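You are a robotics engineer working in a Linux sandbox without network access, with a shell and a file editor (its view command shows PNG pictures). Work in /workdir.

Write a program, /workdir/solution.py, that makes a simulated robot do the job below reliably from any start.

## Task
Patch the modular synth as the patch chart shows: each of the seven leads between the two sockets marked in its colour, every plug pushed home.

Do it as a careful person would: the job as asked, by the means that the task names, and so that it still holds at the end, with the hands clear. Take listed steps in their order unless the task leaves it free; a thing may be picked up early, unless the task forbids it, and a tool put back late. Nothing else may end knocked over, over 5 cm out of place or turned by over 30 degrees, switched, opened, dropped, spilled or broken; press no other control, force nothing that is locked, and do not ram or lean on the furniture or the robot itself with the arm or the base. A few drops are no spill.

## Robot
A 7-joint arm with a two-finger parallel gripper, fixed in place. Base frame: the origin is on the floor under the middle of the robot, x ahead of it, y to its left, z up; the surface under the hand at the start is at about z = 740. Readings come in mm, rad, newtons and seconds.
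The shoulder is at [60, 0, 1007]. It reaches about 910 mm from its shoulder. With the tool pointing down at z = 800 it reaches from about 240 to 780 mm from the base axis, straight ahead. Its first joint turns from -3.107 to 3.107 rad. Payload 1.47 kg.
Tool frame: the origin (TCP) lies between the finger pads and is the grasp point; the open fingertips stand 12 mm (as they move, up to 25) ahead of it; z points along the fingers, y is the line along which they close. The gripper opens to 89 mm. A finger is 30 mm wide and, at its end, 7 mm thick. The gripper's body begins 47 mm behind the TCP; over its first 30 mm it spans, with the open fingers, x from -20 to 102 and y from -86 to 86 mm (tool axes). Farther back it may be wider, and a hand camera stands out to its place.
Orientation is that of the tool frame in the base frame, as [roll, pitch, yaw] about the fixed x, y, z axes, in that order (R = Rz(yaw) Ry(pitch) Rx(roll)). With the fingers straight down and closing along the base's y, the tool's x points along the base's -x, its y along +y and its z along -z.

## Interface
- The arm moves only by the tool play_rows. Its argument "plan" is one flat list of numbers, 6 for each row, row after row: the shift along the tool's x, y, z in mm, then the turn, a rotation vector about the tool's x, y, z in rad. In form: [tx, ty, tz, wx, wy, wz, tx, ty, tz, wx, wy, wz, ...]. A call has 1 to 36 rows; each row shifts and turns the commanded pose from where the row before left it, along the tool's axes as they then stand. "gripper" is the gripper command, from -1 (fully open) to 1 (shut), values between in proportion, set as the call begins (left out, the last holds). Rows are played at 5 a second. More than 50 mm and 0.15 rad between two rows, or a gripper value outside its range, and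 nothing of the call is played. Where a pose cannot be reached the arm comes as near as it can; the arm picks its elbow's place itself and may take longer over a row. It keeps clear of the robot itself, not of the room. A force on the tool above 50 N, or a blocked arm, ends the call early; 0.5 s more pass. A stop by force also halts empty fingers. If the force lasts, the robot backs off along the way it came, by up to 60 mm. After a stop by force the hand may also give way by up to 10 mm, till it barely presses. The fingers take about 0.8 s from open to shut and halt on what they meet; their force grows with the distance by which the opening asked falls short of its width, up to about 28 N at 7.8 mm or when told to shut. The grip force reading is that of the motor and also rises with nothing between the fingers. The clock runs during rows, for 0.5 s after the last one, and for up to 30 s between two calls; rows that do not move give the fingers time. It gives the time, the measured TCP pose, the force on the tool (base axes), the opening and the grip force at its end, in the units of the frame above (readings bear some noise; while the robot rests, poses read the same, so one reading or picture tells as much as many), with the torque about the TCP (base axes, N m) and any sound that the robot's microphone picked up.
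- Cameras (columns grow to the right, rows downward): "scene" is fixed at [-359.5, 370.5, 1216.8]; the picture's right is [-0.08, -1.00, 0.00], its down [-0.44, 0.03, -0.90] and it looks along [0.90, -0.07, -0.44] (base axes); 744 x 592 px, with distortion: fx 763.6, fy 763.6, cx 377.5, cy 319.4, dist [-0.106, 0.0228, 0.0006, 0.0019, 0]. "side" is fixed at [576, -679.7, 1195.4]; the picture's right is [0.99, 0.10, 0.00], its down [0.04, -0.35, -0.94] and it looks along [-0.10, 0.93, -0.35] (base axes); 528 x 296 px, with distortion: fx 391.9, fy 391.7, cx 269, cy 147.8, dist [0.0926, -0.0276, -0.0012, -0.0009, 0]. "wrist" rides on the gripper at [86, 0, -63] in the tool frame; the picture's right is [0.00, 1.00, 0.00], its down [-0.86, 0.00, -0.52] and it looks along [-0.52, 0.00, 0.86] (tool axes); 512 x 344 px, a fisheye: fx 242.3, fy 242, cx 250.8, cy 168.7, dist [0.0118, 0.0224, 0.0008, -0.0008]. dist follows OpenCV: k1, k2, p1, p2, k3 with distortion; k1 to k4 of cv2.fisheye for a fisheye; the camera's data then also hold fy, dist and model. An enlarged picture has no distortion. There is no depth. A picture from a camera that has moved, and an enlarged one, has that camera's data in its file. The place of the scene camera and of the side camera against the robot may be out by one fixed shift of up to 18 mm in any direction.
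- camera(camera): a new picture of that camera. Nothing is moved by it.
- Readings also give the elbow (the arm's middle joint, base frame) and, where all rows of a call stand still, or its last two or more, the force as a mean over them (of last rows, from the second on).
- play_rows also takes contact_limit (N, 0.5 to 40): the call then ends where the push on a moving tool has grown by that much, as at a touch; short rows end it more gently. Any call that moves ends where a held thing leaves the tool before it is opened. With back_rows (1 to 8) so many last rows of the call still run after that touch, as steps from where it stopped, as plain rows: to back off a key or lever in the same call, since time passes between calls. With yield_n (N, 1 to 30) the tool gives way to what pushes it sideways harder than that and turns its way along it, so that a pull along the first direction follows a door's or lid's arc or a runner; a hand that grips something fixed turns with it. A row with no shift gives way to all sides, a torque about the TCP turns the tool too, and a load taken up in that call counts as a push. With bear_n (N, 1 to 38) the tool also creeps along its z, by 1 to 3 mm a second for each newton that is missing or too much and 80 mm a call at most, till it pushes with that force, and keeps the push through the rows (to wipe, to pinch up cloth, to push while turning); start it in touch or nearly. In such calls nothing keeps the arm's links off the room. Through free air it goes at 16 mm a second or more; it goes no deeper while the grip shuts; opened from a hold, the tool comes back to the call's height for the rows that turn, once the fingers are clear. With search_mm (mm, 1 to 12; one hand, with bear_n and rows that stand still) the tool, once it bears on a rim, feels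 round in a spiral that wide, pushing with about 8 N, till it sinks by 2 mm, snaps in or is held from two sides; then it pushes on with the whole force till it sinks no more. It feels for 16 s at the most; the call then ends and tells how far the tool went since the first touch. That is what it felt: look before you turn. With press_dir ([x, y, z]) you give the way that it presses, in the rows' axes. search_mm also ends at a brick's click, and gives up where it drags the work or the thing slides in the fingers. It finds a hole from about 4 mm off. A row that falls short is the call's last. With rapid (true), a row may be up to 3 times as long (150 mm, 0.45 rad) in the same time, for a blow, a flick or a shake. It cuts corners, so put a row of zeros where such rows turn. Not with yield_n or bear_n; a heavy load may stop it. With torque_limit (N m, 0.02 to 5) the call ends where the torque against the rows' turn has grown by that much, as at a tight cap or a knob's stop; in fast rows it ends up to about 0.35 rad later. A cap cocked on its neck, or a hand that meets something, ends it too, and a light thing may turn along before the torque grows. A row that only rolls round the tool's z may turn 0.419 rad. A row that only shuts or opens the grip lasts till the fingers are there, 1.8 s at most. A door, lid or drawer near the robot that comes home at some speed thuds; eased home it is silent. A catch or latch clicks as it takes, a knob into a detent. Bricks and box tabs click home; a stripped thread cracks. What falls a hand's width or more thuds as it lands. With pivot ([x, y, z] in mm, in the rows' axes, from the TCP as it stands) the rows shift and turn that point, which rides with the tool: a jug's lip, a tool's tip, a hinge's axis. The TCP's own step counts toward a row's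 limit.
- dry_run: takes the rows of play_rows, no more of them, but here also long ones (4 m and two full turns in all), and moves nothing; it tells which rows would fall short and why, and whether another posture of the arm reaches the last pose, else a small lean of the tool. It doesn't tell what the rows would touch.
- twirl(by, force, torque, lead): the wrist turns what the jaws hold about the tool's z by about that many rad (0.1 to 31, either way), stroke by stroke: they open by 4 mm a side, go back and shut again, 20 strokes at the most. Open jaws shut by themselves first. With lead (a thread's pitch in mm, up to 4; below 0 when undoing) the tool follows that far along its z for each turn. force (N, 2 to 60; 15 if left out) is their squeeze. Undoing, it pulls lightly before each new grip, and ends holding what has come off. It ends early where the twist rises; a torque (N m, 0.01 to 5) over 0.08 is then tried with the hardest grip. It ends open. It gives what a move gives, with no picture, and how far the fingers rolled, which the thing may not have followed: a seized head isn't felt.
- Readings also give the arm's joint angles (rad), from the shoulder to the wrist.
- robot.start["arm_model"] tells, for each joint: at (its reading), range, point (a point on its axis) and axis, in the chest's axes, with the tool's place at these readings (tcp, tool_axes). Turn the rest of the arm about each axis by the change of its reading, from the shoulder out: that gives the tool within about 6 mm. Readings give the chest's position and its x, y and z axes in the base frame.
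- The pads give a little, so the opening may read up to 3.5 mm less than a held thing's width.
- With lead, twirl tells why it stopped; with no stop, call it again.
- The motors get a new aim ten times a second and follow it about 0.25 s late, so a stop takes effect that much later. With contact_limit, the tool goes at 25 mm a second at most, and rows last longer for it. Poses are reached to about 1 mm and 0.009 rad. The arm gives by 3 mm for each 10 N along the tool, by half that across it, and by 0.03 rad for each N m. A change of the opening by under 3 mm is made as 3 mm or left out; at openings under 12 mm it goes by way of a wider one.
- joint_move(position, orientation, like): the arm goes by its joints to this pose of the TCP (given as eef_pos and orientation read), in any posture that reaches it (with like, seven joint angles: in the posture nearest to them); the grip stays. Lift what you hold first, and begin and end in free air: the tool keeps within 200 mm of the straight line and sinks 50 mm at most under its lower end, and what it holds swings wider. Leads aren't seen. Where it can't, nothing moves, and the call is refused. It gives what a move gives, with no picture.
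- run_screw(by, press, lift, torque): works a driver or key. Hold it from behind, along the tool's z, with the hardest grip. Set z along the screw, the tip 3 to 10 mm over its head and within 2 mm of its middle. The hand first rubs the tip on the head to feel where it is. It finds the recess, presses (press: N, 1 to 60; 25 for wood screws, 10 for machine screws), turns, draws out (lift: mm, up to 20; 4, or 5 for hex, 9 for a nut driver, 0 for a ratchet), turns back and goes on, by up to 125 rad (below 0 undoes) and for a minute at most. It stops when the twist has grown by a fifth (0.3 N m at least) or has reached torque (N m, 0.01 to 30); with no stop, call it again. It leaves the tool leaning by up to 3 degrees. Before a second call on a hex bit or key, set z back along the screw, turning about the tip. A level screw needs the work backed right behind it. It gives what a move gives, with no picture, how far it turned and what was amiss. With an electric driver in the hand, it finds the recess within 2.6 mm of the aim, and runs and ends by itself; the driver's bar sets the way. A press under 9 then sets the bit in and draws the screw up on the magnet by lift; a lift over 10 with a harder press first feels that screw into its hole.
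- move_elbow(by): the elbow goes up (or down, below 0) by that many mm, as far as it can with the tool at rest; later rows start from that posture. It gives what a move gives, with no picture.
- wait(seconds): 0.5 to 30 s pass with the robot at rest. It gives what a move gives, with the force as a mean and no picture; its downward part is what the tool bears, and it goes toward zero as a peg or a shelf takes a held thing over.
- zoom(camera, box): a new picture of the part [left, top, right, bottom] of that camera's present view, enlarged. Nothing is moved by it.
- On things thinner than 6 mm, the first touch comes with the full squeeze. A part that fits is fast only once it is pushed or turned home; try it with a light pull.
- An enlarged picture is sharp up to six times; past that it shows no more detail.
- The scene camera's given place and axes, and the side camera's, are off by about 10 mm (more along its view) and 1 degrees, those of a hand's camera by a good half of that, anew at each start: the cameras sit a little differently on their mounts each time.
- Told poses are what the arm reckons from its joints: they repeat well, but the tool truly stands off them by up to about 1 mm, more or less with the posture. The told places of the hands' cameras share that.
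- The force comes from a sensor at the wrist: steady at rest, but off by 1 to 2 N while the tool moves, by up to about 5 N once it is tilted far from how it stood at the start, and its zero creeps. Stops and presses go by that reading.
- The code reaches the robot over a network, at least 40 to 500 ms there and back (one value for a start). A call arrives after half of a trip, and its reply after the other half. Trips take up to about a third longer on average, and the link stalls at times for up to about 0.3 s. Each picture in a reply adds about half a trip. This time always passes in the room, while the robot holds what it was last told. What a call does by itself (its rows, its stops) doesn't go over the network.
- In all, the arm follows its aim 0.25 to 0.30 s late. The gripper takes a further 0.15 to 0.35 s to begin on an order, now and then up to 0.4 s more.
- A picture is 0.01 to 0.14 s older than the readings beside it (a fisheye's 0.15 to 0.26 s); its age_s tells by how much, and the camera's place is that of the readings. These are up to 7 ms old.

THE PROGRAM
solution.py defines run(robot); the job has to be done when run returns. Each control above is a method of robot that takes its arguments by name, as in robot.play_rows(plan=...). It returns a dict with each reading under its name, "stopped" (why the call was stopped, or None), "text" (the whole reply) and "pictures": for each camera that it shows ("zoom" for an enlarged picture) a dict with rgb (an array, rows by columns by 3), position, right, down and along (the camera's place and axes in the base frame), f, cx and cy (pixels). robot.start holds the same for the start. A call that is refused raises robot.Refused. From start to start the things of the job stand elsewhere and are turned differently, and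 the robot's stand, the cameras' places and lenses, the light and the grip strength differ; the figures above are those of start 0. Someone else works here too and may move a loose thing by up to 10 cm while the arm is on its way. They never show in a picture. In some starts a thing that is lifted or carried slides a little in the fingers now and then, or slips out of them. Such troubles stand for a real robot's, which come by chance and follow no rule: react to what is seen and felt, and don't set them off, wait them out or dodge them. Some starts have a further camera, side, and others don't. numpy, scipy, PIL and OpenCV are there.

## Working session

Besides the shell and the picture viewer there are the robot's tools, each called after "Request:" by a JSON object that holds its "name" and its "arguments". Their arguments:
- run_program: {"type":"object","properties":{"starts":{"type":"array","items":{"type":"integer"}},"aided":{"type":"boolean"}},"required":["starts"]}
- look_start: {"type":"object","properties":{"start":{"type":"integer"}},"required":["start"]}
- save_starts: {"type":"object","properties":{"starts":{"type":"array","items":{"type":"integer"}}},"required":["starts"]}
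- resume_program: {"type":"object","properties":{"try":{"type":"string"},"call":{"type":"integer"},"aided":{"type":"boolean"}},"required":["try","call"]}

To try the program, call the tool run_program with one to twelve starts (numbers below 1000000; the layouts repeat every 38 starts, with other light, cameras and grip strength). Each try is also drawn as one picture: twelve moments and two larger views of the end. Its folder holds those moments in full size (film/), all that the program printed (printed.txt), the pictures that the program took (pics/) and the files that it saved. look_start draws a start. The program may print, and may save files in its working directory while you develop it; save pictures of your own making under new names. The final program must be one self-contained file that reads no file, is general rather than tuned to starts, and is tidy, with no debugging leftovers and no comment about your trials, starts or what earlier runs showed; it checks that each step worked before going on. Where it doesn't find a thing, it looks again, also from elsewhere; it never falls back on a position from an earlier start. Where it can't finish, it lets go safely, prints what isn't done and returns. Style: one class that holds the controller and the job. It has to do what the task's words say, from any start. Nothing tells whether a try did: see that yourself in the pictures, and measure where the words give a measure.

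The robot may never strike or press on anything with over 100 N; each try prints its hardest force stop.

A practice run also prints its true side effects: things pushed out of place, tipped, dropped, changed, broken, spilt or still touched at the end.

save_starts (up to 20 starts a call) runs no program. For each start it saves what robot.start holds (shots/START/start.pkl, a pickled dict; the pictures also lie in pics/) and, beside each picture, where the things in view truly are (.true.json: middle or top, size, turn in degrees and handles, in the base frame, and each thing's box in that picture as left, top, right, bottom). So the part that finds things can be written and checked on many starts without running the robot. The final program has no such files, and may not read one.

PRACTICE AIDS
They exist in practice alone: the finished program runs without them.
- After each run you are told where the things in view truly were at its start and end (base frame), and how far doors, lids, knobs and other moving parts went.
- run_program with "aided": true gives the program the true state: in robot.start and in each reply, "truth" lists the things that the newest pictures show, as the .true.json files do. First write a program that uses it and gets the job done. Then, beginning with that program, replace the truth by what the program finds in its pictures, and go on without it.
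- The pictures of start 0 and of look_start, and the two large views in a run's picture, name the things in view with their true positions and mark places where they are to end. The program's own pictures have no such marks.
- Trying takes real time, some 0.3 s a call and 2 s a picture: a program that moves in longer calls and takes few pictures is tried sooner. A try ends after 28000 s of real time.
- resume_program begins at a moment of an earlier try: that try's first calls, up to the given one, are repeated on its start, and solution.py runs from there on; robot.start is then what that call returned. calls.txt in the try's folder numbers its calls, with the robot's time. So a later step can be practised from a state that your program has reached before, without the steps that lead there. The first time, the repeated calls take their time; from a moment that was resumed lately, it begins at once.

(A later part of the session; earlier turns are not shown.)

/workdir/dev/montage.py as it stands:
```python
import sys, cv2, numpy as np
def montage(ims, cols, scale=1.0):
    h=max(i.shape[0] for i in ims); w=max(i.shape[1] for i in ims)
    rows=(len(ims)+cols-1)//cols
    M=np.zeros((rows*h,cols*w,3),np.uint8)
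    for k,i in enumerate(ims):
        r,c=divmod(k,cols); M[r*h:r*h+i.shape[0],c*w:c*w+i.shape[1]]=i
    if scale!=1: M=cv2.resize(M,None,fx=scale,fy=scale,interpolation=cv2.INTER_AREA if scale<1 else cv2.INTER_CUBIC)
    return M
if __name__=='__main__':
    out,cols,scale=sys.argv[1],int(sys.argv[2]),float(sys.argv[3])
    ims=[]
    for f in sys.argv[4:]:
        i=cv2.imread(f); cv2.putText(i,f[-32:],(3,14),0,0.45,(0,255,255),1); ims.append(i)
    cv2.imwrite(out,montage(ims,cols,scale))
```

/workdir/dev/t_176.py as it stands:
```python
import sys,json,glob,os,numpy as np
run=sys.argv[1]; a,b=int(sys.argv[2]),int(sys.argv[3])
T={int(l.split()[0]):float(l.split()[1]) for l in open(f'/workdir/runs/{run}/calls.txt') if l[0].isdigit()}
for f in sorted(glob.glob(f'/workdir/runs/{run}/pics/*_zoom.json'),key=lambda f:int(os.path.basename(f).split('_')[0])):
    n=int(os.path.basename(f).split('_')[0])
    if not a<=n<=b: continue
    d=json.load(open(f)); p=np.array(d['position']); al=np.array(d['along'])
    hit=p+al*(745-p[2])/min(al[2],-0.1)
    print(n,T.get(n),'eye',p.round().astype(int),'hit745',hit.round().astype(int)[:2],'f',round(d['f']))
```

View /workdir/runs/060_start170/film.png

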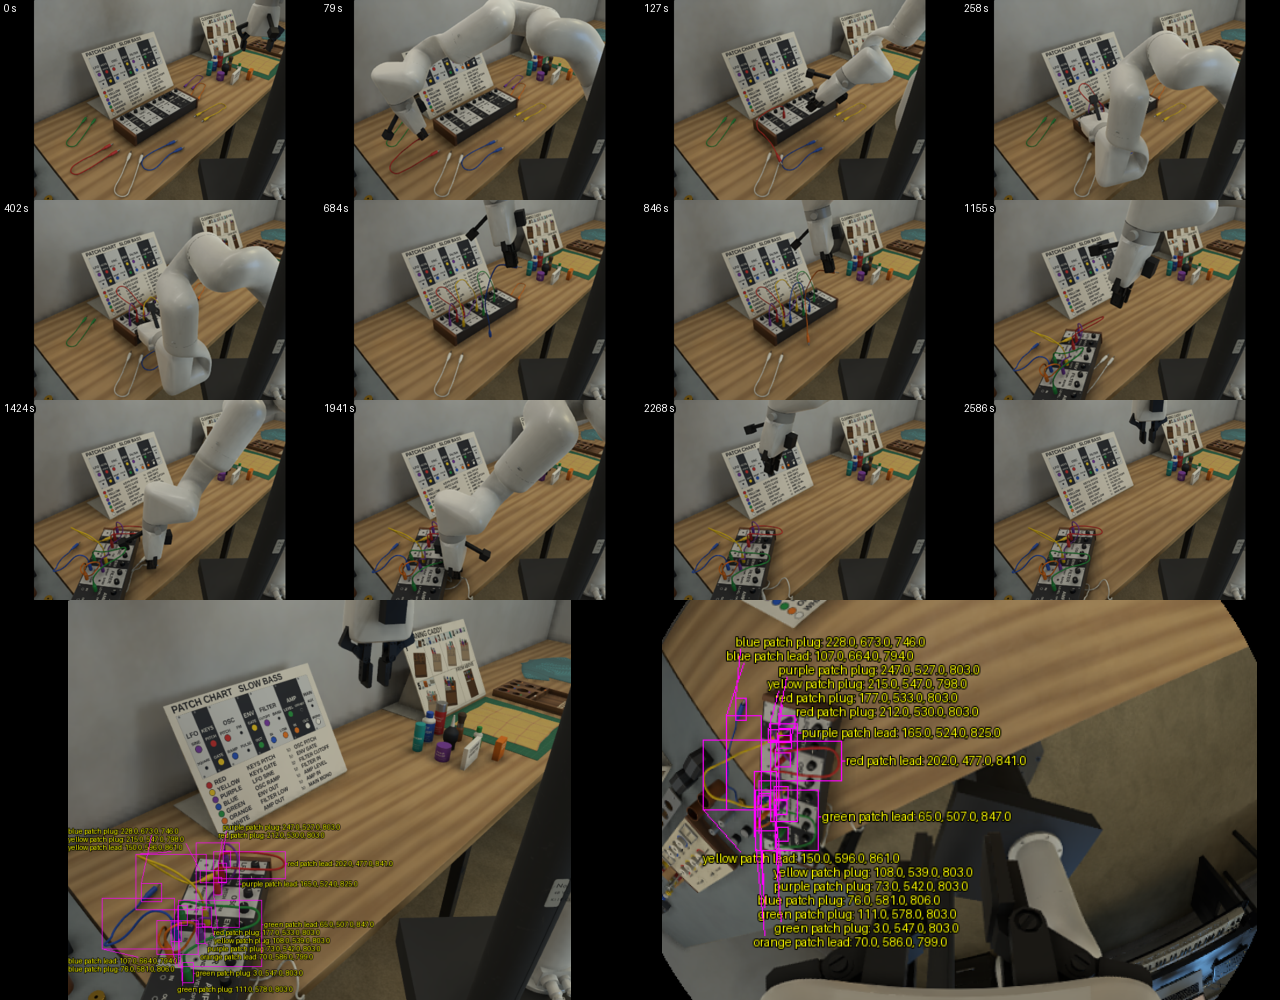

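```bash
cd /workdir; ls runs/060_start170/film; python3 dev/t_176.py 060_start170 560 900 | awk '{$2="";print}' | cut -c1-70 | head -100
```

```text
00_0s.png
01_79s.png
02_127s.png
03_258s.png
04_402s.png
05_684s.png
06_846s.png
07_1155s.png
08_1424s.png
09_1941s.png
10_2268s.png
11_2586s.png
560  eye [362 256 950] hit745 [420 441] f 1535
562  eye [361 256 938] hit745 [415 430] f 1316
563  eye [361 256 938] hit745 [415 430] f 1516
569  eye [362 255 919] hit745 [411 413] f 1535
589  eye [ 393 351 1093] hit745 [316 279] f 305
594  eye [ 305 336 1032] hit745 [178 220] f 458
597  eye [ 168 303 1012] hit745 [321 253] f 458
600  eye [315 324 923] hit745 [296 315] f 1068
603  eye [329 332 881] hit745 [319 326] f 794
608  eye [322 328 929] hit745 [309 321] f 1535
615  eye [259 357 951] hit745 [420 466] f 1533
617  eye [259 357 940] hit745 [411 458] f 1330
618  eye [259 357 940] hit745 [411 458] f 1533
624  eye [258 357 919] hit745 [396 449] f 1533
643  eye [ 401 340 1093] hit745 [307 292] f 305
648  eye [ 594 179 1034] hit745 [501 192] f 456
651  eye [658 284 986] hit745 [535 121] f 455
654  eye [665 109 862] hit745 [554 158] f 1068
657  eye [657 114 814] hit745 [590 143] f 787
662  eye [663 111 862] hit745 [550 161] f 1512
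678  eye [388 231 951] hit745 [444 412] f 1512
680  eye [385 231 938] hit745 [440 404] f 1314
681  eye [385 231 938] hit745 [440 404] f 1512
687  eye [386 230 924] hit745 [436 392] f 1512
689  eye [385 231 924] hit745 [436 392] f 1512
709  eye [ 393 352 1093] hit745 [317 279] f 305
714  eye [ 330 311 1031] hit745 [203 193] f 458
717  eye [ 192 277 1012] hit745 [345 230] f 458
720  eye [327 308 899] hit745 [248 309] f 1069
723  eye [331 306 850] hit745 [279 308] f 788
727  eye [332 306 900] hit745 [253 309] f 1535
735  eye [401 207 951] hit745 [487 385] f 1530
739  eye [398 209 942] hit745 [489 379] f 1335
740  eye [398 209 942] hit745 [489 379] f 296
757  eye [ 320 379 1051] hit745 [376 222] f 263
760  eye [ 311 371 1006] hit745 [354 203] f 217
763  eye [ 461 115 1001] hit745 [382 40] f 402
766  eye [590 95 967] hit745 [367 80] f 430
769  eye [439 1 984] hit745 [417 143] f 431
772  eye [ 458 35 1011] hit745 [375 130] f 414
775  eye [490 164 985] hit745 [407 19] f 418
778  eye [347 151 977] hit745 [498 20] f 435
781  eye [ 230 308 1117] hit745 [408 257] f 293
784  eye [ 69 487 1106] hit745 [278 608] f 291
789  eye [ 548 193 1131] hit745 [664 73] f 310
793  eye [ 112 416 1031] hit745 [229 447] f 458
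796  eye [ 74 309 980] hit745 [240 456] f 458
799  eye [ 231 450 1004] hit745 [ 99 367] f 459
802  eye [ 187 515 1035] hit745 [133 441] f 456
805  eye [ 85 452 996] hit745 [200 448] f 455
808  eye [180 633 984] hit745 [169 418] f 456
812  eye [ 324 514 1088] hit745 [280 418] f 456
815  eye [ 417 581 1037] hit745 [210 420] f 456
818  eye [ 358 406 1050] hit745 [234 559] f 456
821  eye [ 358 407 1127] hit745 [186 480] f 308
824  eye [ 550 200 1137] hit745 [421 233] f 308
827  eye [ 124 416 1139] hit745 [ 44 321] f 310
831  eye [ 449 36 1140] hit745 [329 39] f 309
834  eye [ 345 227 1069] hit745 [261 177] f 411
837  eye [ 452 299 1033] hit745 [228 157] f 412
840  eye [ 196 224 1037] hit745 [434 174] f 411
845  eye [ 295 338 1080] hit745 [497 344] f 304
848  eye [ 295 338 1080] hit745 [497 344] f 305
852  eye [ 227 228 1017] hit745 [371 150] f 458
855  eye [343 293 985] hit745 [305 111] f 457
858  eye [373 152 998] hit745 [239 223] f 459
861  eye [ 340 198 1134] hit745 [193 253] f 309
864  eye [ 204 557 1139] hit745 [131 457] f 309
867  eye [ 596 106 1140] hit745 [473 117] f 308
870  eye [ 295 504 1140] hit745 [244 398] f 310
873  eye [ 532 258 1140] hit745 [436 185] f 310
877  eye [ 124 416 1139] hit745 [ 43 319] f 310
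880  eye [ 449 36 1140] hit745 [328 40] f 308
883  eye [ 345 226 1069] hit745 [261 176] f 412
886  eye [ 452 298 1032] hit745 [228 156] f 409
889  eye [ 196 224 1037] hit745 [432 175] f 412
894  eye [ 295 338 1080] hit745 [497 344] f 303
897  eye [ 295 338 1080] hit745 [497 344] f 304
```

```bash
cd /workdir; ls; ls runs/060_start170 | head; python3 dev/t_176.py 060_start170 700 800
```

```text
dev
pics
runs
shots
solution.py
src
start0
calls.txt
film
film.png
pics
printed.txt
solution.py
709 967.5 eye [ 393  352 1093] hit745 [317 279] f 305
714 973.1 eye [ 330  311 1031] hit745 [203 193] f 458
717 976.5 eye [ 192  277 1012] hit745 [345 230] f 458
720 980.0 eye [327 308 899] hit745 [248 309] f 1069
723 983.5 eye [331 306 850] hit745 [279 308] f 788
727 988.5 eye [332 306 900] hit745 [253 309] f 1535
735 998.5 eye [401 207 951] hit745 [487 385] f 1530
739 1003.9 eye [398 209 942] hit745 [489 379] f 1335
740 1005.6 eye [398 209 942] hit745 [489 379] f 296
757 1025.8 eye [ 320  379 1051] hit745 [376 222] f 263
760 1028.5 eye [ 311  371 1006] hit745 [354 203] f 217
763 1032.0 eye [ 461  115 1001] hit745 [382  40] f 402
766 1036.3 eye [590  95 967] hit745 [367  80] f 430
769 1042.2 eye [439   1 984] hit745 [417 143] f 431
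772 1044.9 eye [ 458   35 1011] hit745 [375 130] f 414
775 1047.7 eye [490 164 985] hit745 [407  19] f 418
778 1051.9 eye [347 151 977] hit745 [498  20] f 435
781 1054.6 eye [ 230  308 1117] hit745 [408 257] f 293
784 1057.2 eye [  69  487 1106] hit745 [278 608] f 291
789 1063.1 eye [ 548  193 1131] hit745 [664  73] f 310
793 1066.9 eye [ 112  416 1031] hit745 [229 447] f 458
796 1071.2 eye [ 74 309 980] hit745 [240 456] f 458
799 1073.6 eye [ 231  450 1004] hit745 [ 99 367] f 459
```

```bash
cd /workdir; cat runs/060_start170/printed.txt; wc -l runs/060_start170/calls.txt; head -5 runs/060_start170/calls.txt
```

```text
orange lead: no socket is seen
orange lead: the orange lead cannot be reached
orange lead: the orange lead cannot be reached
orange lead: the orange lead cannot be reached
orange lead: the orange lead cannot be reached
orange lead: the orange lead cannot be reached
white lead: the lead is caught
white lead: the fingers met something beside the white plug
white lead: the fingers met something beside the white plug
white lead: the lead is caught
white lead: the plug slipped out of the fingers
white lead: the fingers met something beside the white plug
orange lead: the orange lead cannot be reached
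orange lead: the orange lead cannot be reached
orange lead: the orange lead cannot be reached
orange lead: the orange lead cannot be reached
orange lead: the orange lead cannot be reached
white lead: the fingers did not close on the white plug's barrel
white lead: the fingers did not close on the white plug's barrel
white lead: the fingers did not close on the white plug's barrel
white lead: the lead is caught
white lead: the fingers did not close on the white plug's barrel
orange lead: the orange lead cannot be reached
orange lead: the orange lead cannot be reached
orange lead: the orange lead cannot be reached
white lead: the plug slipped out of the fingers
white lead: there is no way to the plug
white lead: there is no way to the plug
Not done: orange, white
1985 runs/060_start170/calls.txt
1 7.8 s joint_move
2 8.6 s play_rows
3 8.7 s zoom
4 10.7 s joint_move
5 11.5 s play_rows
```

```bash
cd /workdir; ls runs/060_start170/pics | awk -F_ '$1>=709 && $1<=800' | grep png | tr '\n' ' '; python3 dev/montage.py /tmp/m127.png 3 0.8 $(for n in 714 723 727 735 739 740 757 760 763; do ls runs/060_start170/pics/${n}_zoom.png; done); awk '$2>975 && $2<1060' runs/060_start170/calls.txt | tr '\n' ';'
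```

```text
709_zoom.png 714_zoom.png 717_zoom.png 720_zoom.png 723_zoom.png 727_zoom.png 735_zoom.png 739_zoom.png 740_zoom.png 757_zoom.png 760_zoom.png 763_zoom.png 766_zoom.png 769_zoom.png 772_zoom.png 775_zoom.png 778_zoom.png 781_zoom.png 784_zoom.png 789_zoom.png 793_zoom.png 796_zoom.png 799_zoom.png 717 976.5 s joint_move;718 977.2 s play_rows;719 977.3 s zoom;720 980.0 s joint_move;721 980.8 s play_rows;722 980.8 s zoom;723 983.5 s joint_move;724 984.2 s play_rows;725 984.3 s zoom;726 987.4 s joint_move;727 988.5 s joint_move;728 989.3 s play_rows;729 989.3 s zoom;730 993.2 s joint_move;731 994.9 s joint_move;732 995.6 s play_rows;733 995.7 s zoom;734 997.7 s joint_move;735 998.5 s play_rows;736 998.5 s zoom;737 1003.1 s joint_move;738 1003.8 s play_rows;739 1003.9 s zoom;740 1005.6 s joint_move;741 1006.4 s play_rows;742 1006.4 s zoom;743 1008.6 s joint_move;744 1009.3 s play_rows;745 1009.4 s zoom;746 1012.0 s joint_move;747 1012.8 s play_rows;748 1012.8 s zoom;749 1016.7 s joint_move;750 1018.7 s joint_move;751 1019.5 s play_rows;752 1019.6 s zoom;753 1021.9 s joint_move;754 1022.6 s play_rows;755 1022.7 s zoom;756 1025.0 s joint_move;757 1025.8 s play_rows;758 1025.9 s zoom;759 1027.7 s joint_move;760 1028.5 s play_rows;761 1028.5 s zoom;762 1031.2 s joint_move;763 1032.0 s play_rows;764 1032.0 s zoom;765 1035.5 s joint_move;766 1036.3 s play_rows;767 1036.3 s zoom;768 1040.6 s joint_move;769 1042.2 s play_rows;770 1042.2 s zoom;771 1044.1 s joint_move;772 1044.9 s play_rows;773 1045.0 s zoom;774 1046.9 s joint_move;775 1047.7 s play_rows;776 1047.8 s zoom;777 1051.2 s joint_move;778 1051.9 s play_rows;779 1052.0 s zoom;780 1053.4 s play_rows;781 1054.6 s play_rows;782 1056.4 s joint_move;783 1057.2 s play_rows;784 1057.2 s zoom;785 1058.5 s joint_move;786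 1059.3 s play_rows;787 1059.3 s zoom;
```

```bash
cd /workdir; cat src/60_job.py src/68_main.py
```

```text
# ---------------------------------------------------------------- the controller and the job

class Failed(Exception):
    """A step did not work."""


class NoWay(Failed):
    """A move was not begun, for want of reach or room."""


class Patcher:
    """Moves the arm, keeps what is known of the scene, and does the job."""

    def __init__(self, robot):
        self.robot = robot
        self.chain = Chain.of(robot.start)
        self.bias = np.zeros(3)
        self.held = None
        self.grip = None
        self.heard = ""
        self.note(robot.start)
        self.wrist = View.of(robot.start["pictures"]["wrist"])
        self.eye = Frame(self.tool.into(self.wrist.frame.p), self.tool.R.T @ self.wrist.frame.R)
        self.mount = np.zeros(6)
        self.room = None
        self.sightings = []
        self.grey = None
        self.patch = {}
        self.hints = {colour: [] for colour in COLOURS}
        self.litter = Litter()
        self.seated = set()
        self.random = np.random.default_rng(0)
        self.doubt = 0.0
        self.missed = []
        self.laid = []
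        self.firsts = {}
        self.draws = 0
        self.barred = []
        self.turns = {colour: list(TURNS) for colour in COLOURS}

    # ------------------------------------------------------------ moving

    def note(self, reply):
        """Take over the readings of a reply; fails if a held plug is gone."""
        self.reply = reply
        self.tool = Frame(reply["eef_pos"] + self.bias,
                          Rotation.from_euler("xyz", reply["orientation"]).as_matrix())
        self.joints = np.array(reply["joint angles"], float)
        self.force = np.array(reply["wrist_force"], float)
        self.opening = reply["gripper_width"]
        self.heard += reply.get("heard", "")
        if self.held and self.opening < 2:
            raise Failed("the plug slipped out of the fingers")

    @property
    def here(self):
        """The middle of the hand, between its fingers and its camera."""
        return self.tool.out(CAMERA / 2)

    def play(self, rows, opening=None, **options):
        """Play rows; returns why they were stopped, if they were."""
        if opening is not None and abs(opening - self.opening) > 1.5:
            options["gripper"] = float(np.clip(1 - opening / 44.5, -1, 1))
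        for first in range(0, len(rows), 36):
            self.note(self.robot.play_rows(plan=np.ravel(rows[first:first + 36]).tolist(), **options))
            if self.reply["stopped"]:
                return self.reply["stopped"]
        return None

    def follow(self, poses, still=0, **options):
        """Go through poses, and by feel if the hand comes close to something on the way."""
        gaps = self.room.clearance([self.tool] + poses, self.opening, near=self.here)
        if gaps.min() < min(2, gaps[0] - 3):
            options.setdefault("contact_limit", 15)
        return self.play(rows_along(self.tool, poses) + [np.zeros(6)] * still, **options)

    def shift(self, by, **options):
        return self.follow(glide(self.tool, self.tool.shifted(by)), **options)

    def nudge(self, goal, tolerance):
        """Correct the tool's pose until it is within a tolerance of a goal close by."""
        for _ in range(3):
            if self.follow(glide(self.tool, goal), 2):
                raise Failed(self.reply["stopped"])
            off = np.linalg.norm(self.tool.out(CORNER) - goal.out(CORNER))
            if off < tolerance:
                break
        if off > tolerance + 3 or np.linalg.norm(turn_between(self.tool.R, goal.R)) > 0.05:
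            raise Failed("the arm fell short of its pose")

    def feel(self, way, length, limit=3.0, step=1.0):
        """Go straight on in small steps; returns whether something was touched."""
        count = max(1, int(np.ceil(length / step)))
        return bool(self.play([np.r_[way @ self.tool.R * length / count, 0, 0, 0]] * count, contact_limit=limit))

    def spare(self, postures, opening, near=None):
        """The room to spare for hand and links in each of these postures."""
        places, facings, points, spins = self.chain.forward(postures)
        return np.minimum(self.room.clearance([Frame(*pose) for pose in zip(places, facings)], opening,
                                              link_spheres(points, places), near),
                          self.chain.from_mast(points, spins)[0] + 18)

    def stops_along(self, track, opening, near, needs):
        """Few places on a track between which the joints can go straight, or None if it isn't clear.

        `needs` is the room wanted from solid things and from loops of cord; near the ends, less will do.
        """
        def gaps(postures):
            return np.column_stack([self.spare(postures, opening, near),
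                                    self.room.from_loops(self.chain.poses(postures))])

        places, ends, stops = self.chain.forward(track)[0], gaps(track[[0, -1]]) - [3, 15], [0]
        if ends[1, 0] < min(needs[0], 0) - 3:
            return None
        while stops[-1] < len(track) - 1:
            for k in range(len(track) - 1, stops[-1], -3):
                line = np.linspace(track[stops[-1]], track[k], k - stops[-1] + 1)
                at = self.chain.forward(line)[0]
                off = np.linalg.norm(at[:, None] - places, axis=-1)
                if off.min(1).max() > (25 if self.held else 80) or at[:, 2].min() < at[[0, -1], 2].min() - 25:
                    continue
                if (gaps(line) >= np.minimum((ends + 0.12 * off[:, [0, -1], None]).min(1), needs)).all():
                    stops.append(k)
                    break
            else:
                return None
        return stops[1:]

    def first_passable(self, routes):
        """The number of the first route (of as many poses each) along which the hand can go straight, or None."""
        paths = [[pose for leg in zip([self.tool] + route, route) for pose in glide(*leg, 10)] for route in routes]
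        tracks, follows = self.chain.trace(np.tile(self.joints, (len(paths), 1)), paths)
        for k in np.flatnonzero(follows):
            spare = self.spare(tracks[k], self.opening, self.here)
            if spare.min() > min(2, spare[0] - 1) and self.chain.strain(tracks[k])[0][3:].max() < 4:
                return k
        return None

    def drag(self, route, limit):
        """Take what is held along a route by feel, and back some way if its cord pulls this hard."""
        for pose in route:
            before = self.tool
            if self.follow(glide(before, pose), contact_limit=limit):
                self.follow(glide(self.tool, before)[:3], contact_limit=limit)
                raise Failed("the lead is caught")

    def hop(self, pose, posture):
        """Go by the joints to a pose; returns whether the robot found a way."""
        try:
            self.note(self.robot.joint_move(position=(pose.p - self.bias).tolist(), like=posture.tolist(),
                                            orientation=Rotation.from_matrix(pose.R).as_euler("xyz").tolist()))
        except self.robot.Refused:
            return False
        if self.reply["stopped"]:
            raise Failed(self.reply["stopped"])
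        return True

    def go_along(self, track, stops, goal):
        """Hop from stop to stop, in shorter hops where the robot finds no way; returns whether it got there."""
        poses, at = self.chain.poses(track[:-1]) + [goal], 0
        while stops:
            if not self.hop(poses[stops[0]], track[stops[0]]):
                if stops[0] - at > 3:
                    stops = [(at + stops[0]) // 2] + stops
                    continue
                if not self.held or np.abs(track[at:stops[0] + 1, 5]).min() < 0.5:
                    return False
                if self.follow(glide(self.tool, poses[stops[0]]), 2):
                    raise Failed(self.reply["stopped"])
                if alike(self.tool, poses[stops[0]]) < 0.9:
                    return False
            at, *stops = stops
        return True

    def tracks_to(self, goal, tethered, like):
        """Tracks from here to a pose, the likeliest first."""
        like, pull = (self.joints, 0.4 if tethered else 0.08) if like is None else (like, 1.0)
        last, cost = self.chain.postures([goal], like, pull)
        if np.isfinite(cost[0]):
            heights, radii = ((0, 50, 100), (0, 1)) if tethered else ((0, 70, 150, 260), (0, 1, 470))
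            for height, radius in product(heights, radii):
                yield self.chain.sweep(self.joints, last[0], height, radius)
                if height == radius == 0:
                    tracks, follows = self.chain.trace(self.joints[None], [glide(self.tool, goal, 24)])
                    if follows[0] and self.chain.strain(tracks[0, -1:])[0] < cost + 0.5:
                        yield tracks[0]

    def travel(self, goal, opening=None, near=None, tethered=False, like=None):
        """Go through free air to a pose, in an easy posture or in one like a given one."""
        width, tried = max(self.opening, opening or 0), []
        for needs in ((18, 0), (8, 0), (8, -np.inf), (0, -np.inf)):
            for k, track in enumerate(self.tracks_to(goal, tethered, like)):
                stops = None if k in tried else self.stops_along(track, width, near, needs)
                if stops and self.go_along(track, stops, goal):
                    if opening is not None and abs(opening - self.opening) > 1.5:
                        self.play([np.zeros(6)] * 4, opening)
                    return
                if stops:
                    tried.append(k)
                    break
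        raise NoWay("there is no clear way")

    # ------------------------------------------------------------ looking

    def eye_pose(self, target, distance, R, slant=0.3):
        """The pose with this orientation whose camera sees the target, past the fingertips."""
        return Frame(target - R @ (self.eye.p + distance * np.array([-np.sin(slant), 0, np.cos(slant)])), R)

    def picture(self, target, radius):
        """An enlarged picture of what lies around a target; the tool's reading is tied to the camera's."""
        told = Frame(self.tool.out(self.eye.p), self.tool.R @ self.eye.R)
        camera = mounted(replace(self.wrist, frame=told), self.mount)
        size = np.array(camera.rgb.shape[1::-1])
        middle = np.clip(camera.project(target), 20, size - 20)
        half = max(22.0, camera.focal[0] * np.arctan2(radius, np.linalg.norm(target - camera.frame.p)))
        reach = np.minimum([half, 0.7 * half], np.minimum(middle, size - middle))
        box = np.round(np.r_[middle - reach, middle + reach]).astype(int).tolist()
        view = View.of(self.robot.zoom(camera="wrist", box=box)["pictures"]["zoom"])
        R = view.frame.R @ self.eye.R.T
        self.tool = Frame(view.frame.p - R @ self.eye.p, R)
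        self.bias = self.tool.p - self.reply["eef_pos"]
        view = mounted(view, self.mount)
        if self.grey is not None:
            view.likes = likenesses(view, self.grey)
        return view

    def view_from(self, pose, target, radius, opening=None):
        self.travel(pose, opening, near=target)
        self.play([np.zeros(6)])
        return self.picture(target, radius)

    def look_at(self, target, distance, radius, unlike=(), opening=None, slant=0.0):
        """Look down on a place, at least so far aslant, from an easy pose unlike those of some earlier views."""
        leans = product([0.45], np.radians(np.arange(0, 360, 30))) if slant else product((-0.2, 0, 0.25, 0.5), [0])
        swings = [lean * heading(bearing_of(np.cross(-UP, target)) + aside)[:2] for lean, aside in leans]
        cameras = stance(self.tool.R)[2] + np.radians(np.arange(0, 360, 30))
        poses = [self.eye_pose(target, distance, from_stance(np.r_[swing, camera]))
                 for camera, swing in product(cameras, swings)]
        postures, cost = self.chain.postures(poses)
        cost[self.spare(postures, max(self.opening, opening or 0), target) < 20] = np.inf
        cost += np.maximum(0, -self.room.from_loops(poses)) / 20
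        for k, pose in enumerate(poses):
            eye = pose.out(self.eye.p)
            sight = unit(eye - target)
            cost[k] += (0.15 * np.abs(postures[k] - self.joints).max() + 2 * (1 - sight[2])
                        + 3 * self.room.hides(eye, target + UP * 8)
                        + sum(3 * max(0, 1 - np.linalg.norm(sight - unit(view.frame.p - target)) / 0.45)
                              for view in unlike) + (np.inf if sight[2] > np.cos(slant) else 0))
        for k in np.argsort(cost)[:4]:
            if np.isfinite(cost[k]):
                try:
                    view = self.view_from(poses[k], target, radius, opening)
                except Failed:
                    continue
                view.likes["white"][self.room.pale_parts(view)] = 0
                self.litter.note(view, self.grey, self.room.synth)
                return view
        raise Failed("no pose to look from")

    # ------------------------------------------------------------ learning the scene

    def front_pose(self, target, distance, side, lean, slant):
        """A pose that sees the target from in front of the synth, turned so far to the side."""
        camera = bearing_of(-self.room.synth.R[:, 1]) + np.radians(side)
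        return self.eye_pose(target, distance, leaning(camera, np.radians(lean)), slant)

    def sight_synth(self, view, reach):
        """Add the sockets in a view to the sightings, and fit synth and camera to all of these."""
        guess, fit = synth_near(view, self.room.synth, reach)
        found = max((find_sockets(view, guess.shifted(share * (guess.p - view.frame.p)), 10)
                     for share in (0, -0.025, 0.025, -0.05, 0.05)), key=len)
        if len(found) < 6 or (not self.sightings and (len(found) < 12 or fit < 0.48)):
            return False
        sightings = self.sightings + [(unmounted(view, self.mount), found)]
        synth, mount, misfit = fit_synth(sightings, self.room.synth if self.sightings else guess)
        if misfit > 0.12:
            return False
        self.sightings, self.room.synth, self.mount = sightings, synth, mount
        return True

    def find_synth(self):
        """Find the synth in the pictures at hand, then by looking around, and fit it coarsely."""
        pictures = self.robot.start["pictures"]
        views = [View.of(pictures[name]) for name in ("scene", "wrist")]
        for bearing in (None, 0.0, 0.8, -0.8):
            if bearing is not None:
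                self.travel(Frame(450 * heading(bearing) + UP * (TABLE + 380), leaning(bearing + 1.5, 0)))
                views = [View.of(self.robot.camera(camera=name)["pictures"][name]) for name in ("scene", "wrist")]
            for guess in synth_candidates(views, 2):
                self.room = Room(guess, chart_frame(guess, 0, 215, 0), self.chain.points[0])
                try:
                    view = self.view_from(self.front_pose(guess.p, 340, 60, -5, 0.3), guess.p, 240)
                except Failed:
                    continue
                self.sightings = []
                if self.sight_synth(view, 60):
                    self.grey = light_grey(view, self.room.synth)
                    return
        raise Failed("the synth was not found")

    def check_synth(self, unlike=()):
        """Look whether the synth has been shifted, and keep up with it; returns the view."""
        synth, bare = self.room.synth, set(SOCKETS) - set(self.room.plugs)
        view = self.look_at(synth.p, 300, 220, unlike)
        for guess in (synth, synth_near(view, synth, 110)[0]):
            found = find_sockets(view, guess, 10, bare)
            if len(found) >= 3:
                places = np.array([socket_place(socket) for socket in found])
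                moved, misfit = laid_over(places, view.at_height(list(found.values()), synth.p[2]), guess)
                if misfit < (0.7 if len(found) > 3 else 0.4):
                    if np.linalg.norm(moved.out(places) - synth.out(places), axis=1).max() > 2:
                        self.room.synth = moved
                    break
        return view

    def read_patch(self):
        """Find the chart and read which two sockets each colour joins."""
        self.room.chart = chart_frame(self.room.synth, 0, 215, 0)
        for side, distance in ((15, 420), (0, 400), (-20, 380), (25, 380)):
            target = self.room.chart.p
            try:
                view = self.view_from(self.front_pose(target, distance, side, -42, 0.42), target, 310)
            except Failed:
                continue
            chart, fit = find_chart(view, self.room.synth)
            if fit > 0.55:
                self.room.chart = chart
                marked = read_chart(view, chart)
                if fit > 0.75 and len(marked) == len(COLOURS) and all(len(pair) == 2 for pair in marked.values()):
                    return marked
        raise Failed("the chart could not be read")

    def calibrate(self):
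        """Look at the sockets from above and from poses like those of the work, to learn how the camera sits."""
        for u, distance, side, lean in ((40, 230, 90, 25), (-40, 230, -90, 25), (-90, 170, -30, -30),
                                        (0, 190, 25, -35), (90, 170, 35, -30)):
            target = self.room.synth.out([u, 0, 0])
            with suppress(NoWay):
                view = self.view_from(self.front_pose(target, distance, side, lean, 0.42), target, 0.62 * distance)
                self.sight_synth(view, 30 if len(self.sightings) < 3 else 8)
        if len(self.sightings) < 4 or not {0, 9} <= {column for _, found in self.sightings for _, column in found}:
            raise Failed("the sockets could not be measured")

    # ------------------------------------------------------------ the whole job

    def prepare(self):
        """Learn where the synth, the table's edge and the leads are, and what the chart asks for."""
        self.find_synth()
        patch = self.read_patch()
        self.calibrate()
        front = self.look_at(self.room.synth.out([0, -170, -PANEL_HEIGHT]), 400, 290)
        self.room.edge = find_edge(front, self.room.synth)
        self.patch = patch
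        self.survey()

    def let_go(self, colour):
        """After a step has failed: put down what is held, and lift the open hand clear."""
        if self.held and self.opening > 5:
            with suppress(Failed):
                self.shift(UP * 20)
                self.lay_down(colour)
        self.held = None
        self.hints[colour].insert(0, self.tool.out(CORNER) * [1, 1, 0] + UP * TABLE)
        self.release()

    def patch_lead(self, colour, failures):
        """Plug in what is loose of a lead, until so many steps have failed."""
        self.doubt, self.missed, self.laid, self.barred, self.draws = 0.0, [], [], [], 0
        while failures and colour in self.undone():
            try:
                self.plug_in(colour)
                self.doubt, self.missed, self.laid = 0.0, [], []
            except (Failed, ValueError, self.robot.Refused) as trouble:
                print(f"{colour} lead: {trouble}")
                self.doubt += 0.5
                failures -= 1
                self.let_go(colour)
                with suppress(Failed):
                    self.check_synth()

    def come_out(self):
        """The sockets that should hold a plug, but are plainly bare from two sides."""
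        views, out = [], set(self.room.plugs)
        while out and len(views) < 2:
            views.append(self.check_synth(views))
            out &= plainly_bare(views[-1], self.room.synth, self.patch)
        return out

    def heights_of_plugs(self):
        """How much higher than most each seated plug stands, for those that are seen well from here."""
        heights = {}
        for colour, sockets in self.patch.items():
            for socket in self.seated.intersection(sockets):
                place = self.room.synth.out(socket_place(socket))
                height = standing_height(self.picture(place + UP * 18, 40), colour, place)
                if height is not None:
                    heights[socket] = height
        return {socket: height - np.median(list(heights.values())) for socket, height in heights.items()}

    def standing_proud(self):
        """The sockets whose plugs should be home, but stand too high from whichever side they are seen."""
        views, seen, home = [], set(), set()
        while self.seated - home and len(views) < 3:
            views.append(self.look_at(self.room.synth.p, 330, 220, views, slant=0.65))
            heights = self.heights_of_plugs()
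            seen |= set(heights)
            home |= {socket for socket in heights if heights[socket] < 2.2}
        return seen - home

    def inspect(self):
        """Look the patch over, and note which plugs need seeing to again."""
        for socket in self.come_out():
            self.forget(socket)
        self.seated -= self.standing_proud()

    def undone(self):
        return [colour for colour in COLOURS if colour not in self.patch or not set(self.patch[colour]) <= self.seated]

    def park(self):
        """Take the empty hand up and away from the leads."""
        with suppress(Failed):
            self.look_at(self.room.synth.out([0, -120, 0]), 420, 250)

    def work(self):
        """Patch the leads and look them over, in rounds, until nothing is left to do."""
        for failures in (6, 5, 3):
            try:
                if not self.patch:
                    self.prepare()
                for colour in lead_order(self.patch):
                    self.patch_lead(colour, failures)
                self.inspect()
            except (Failed, ValueError, self.robot.Refused) as trouble:
                print(trouble)
            if not self.undone():
                break
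        if self.room:
            self.park()
        print("Not done: " + ", ".join(self.undone()) if self.undone() else "All seven leads are patched.")


def run(robot):
    Patcher(robot).work()
```

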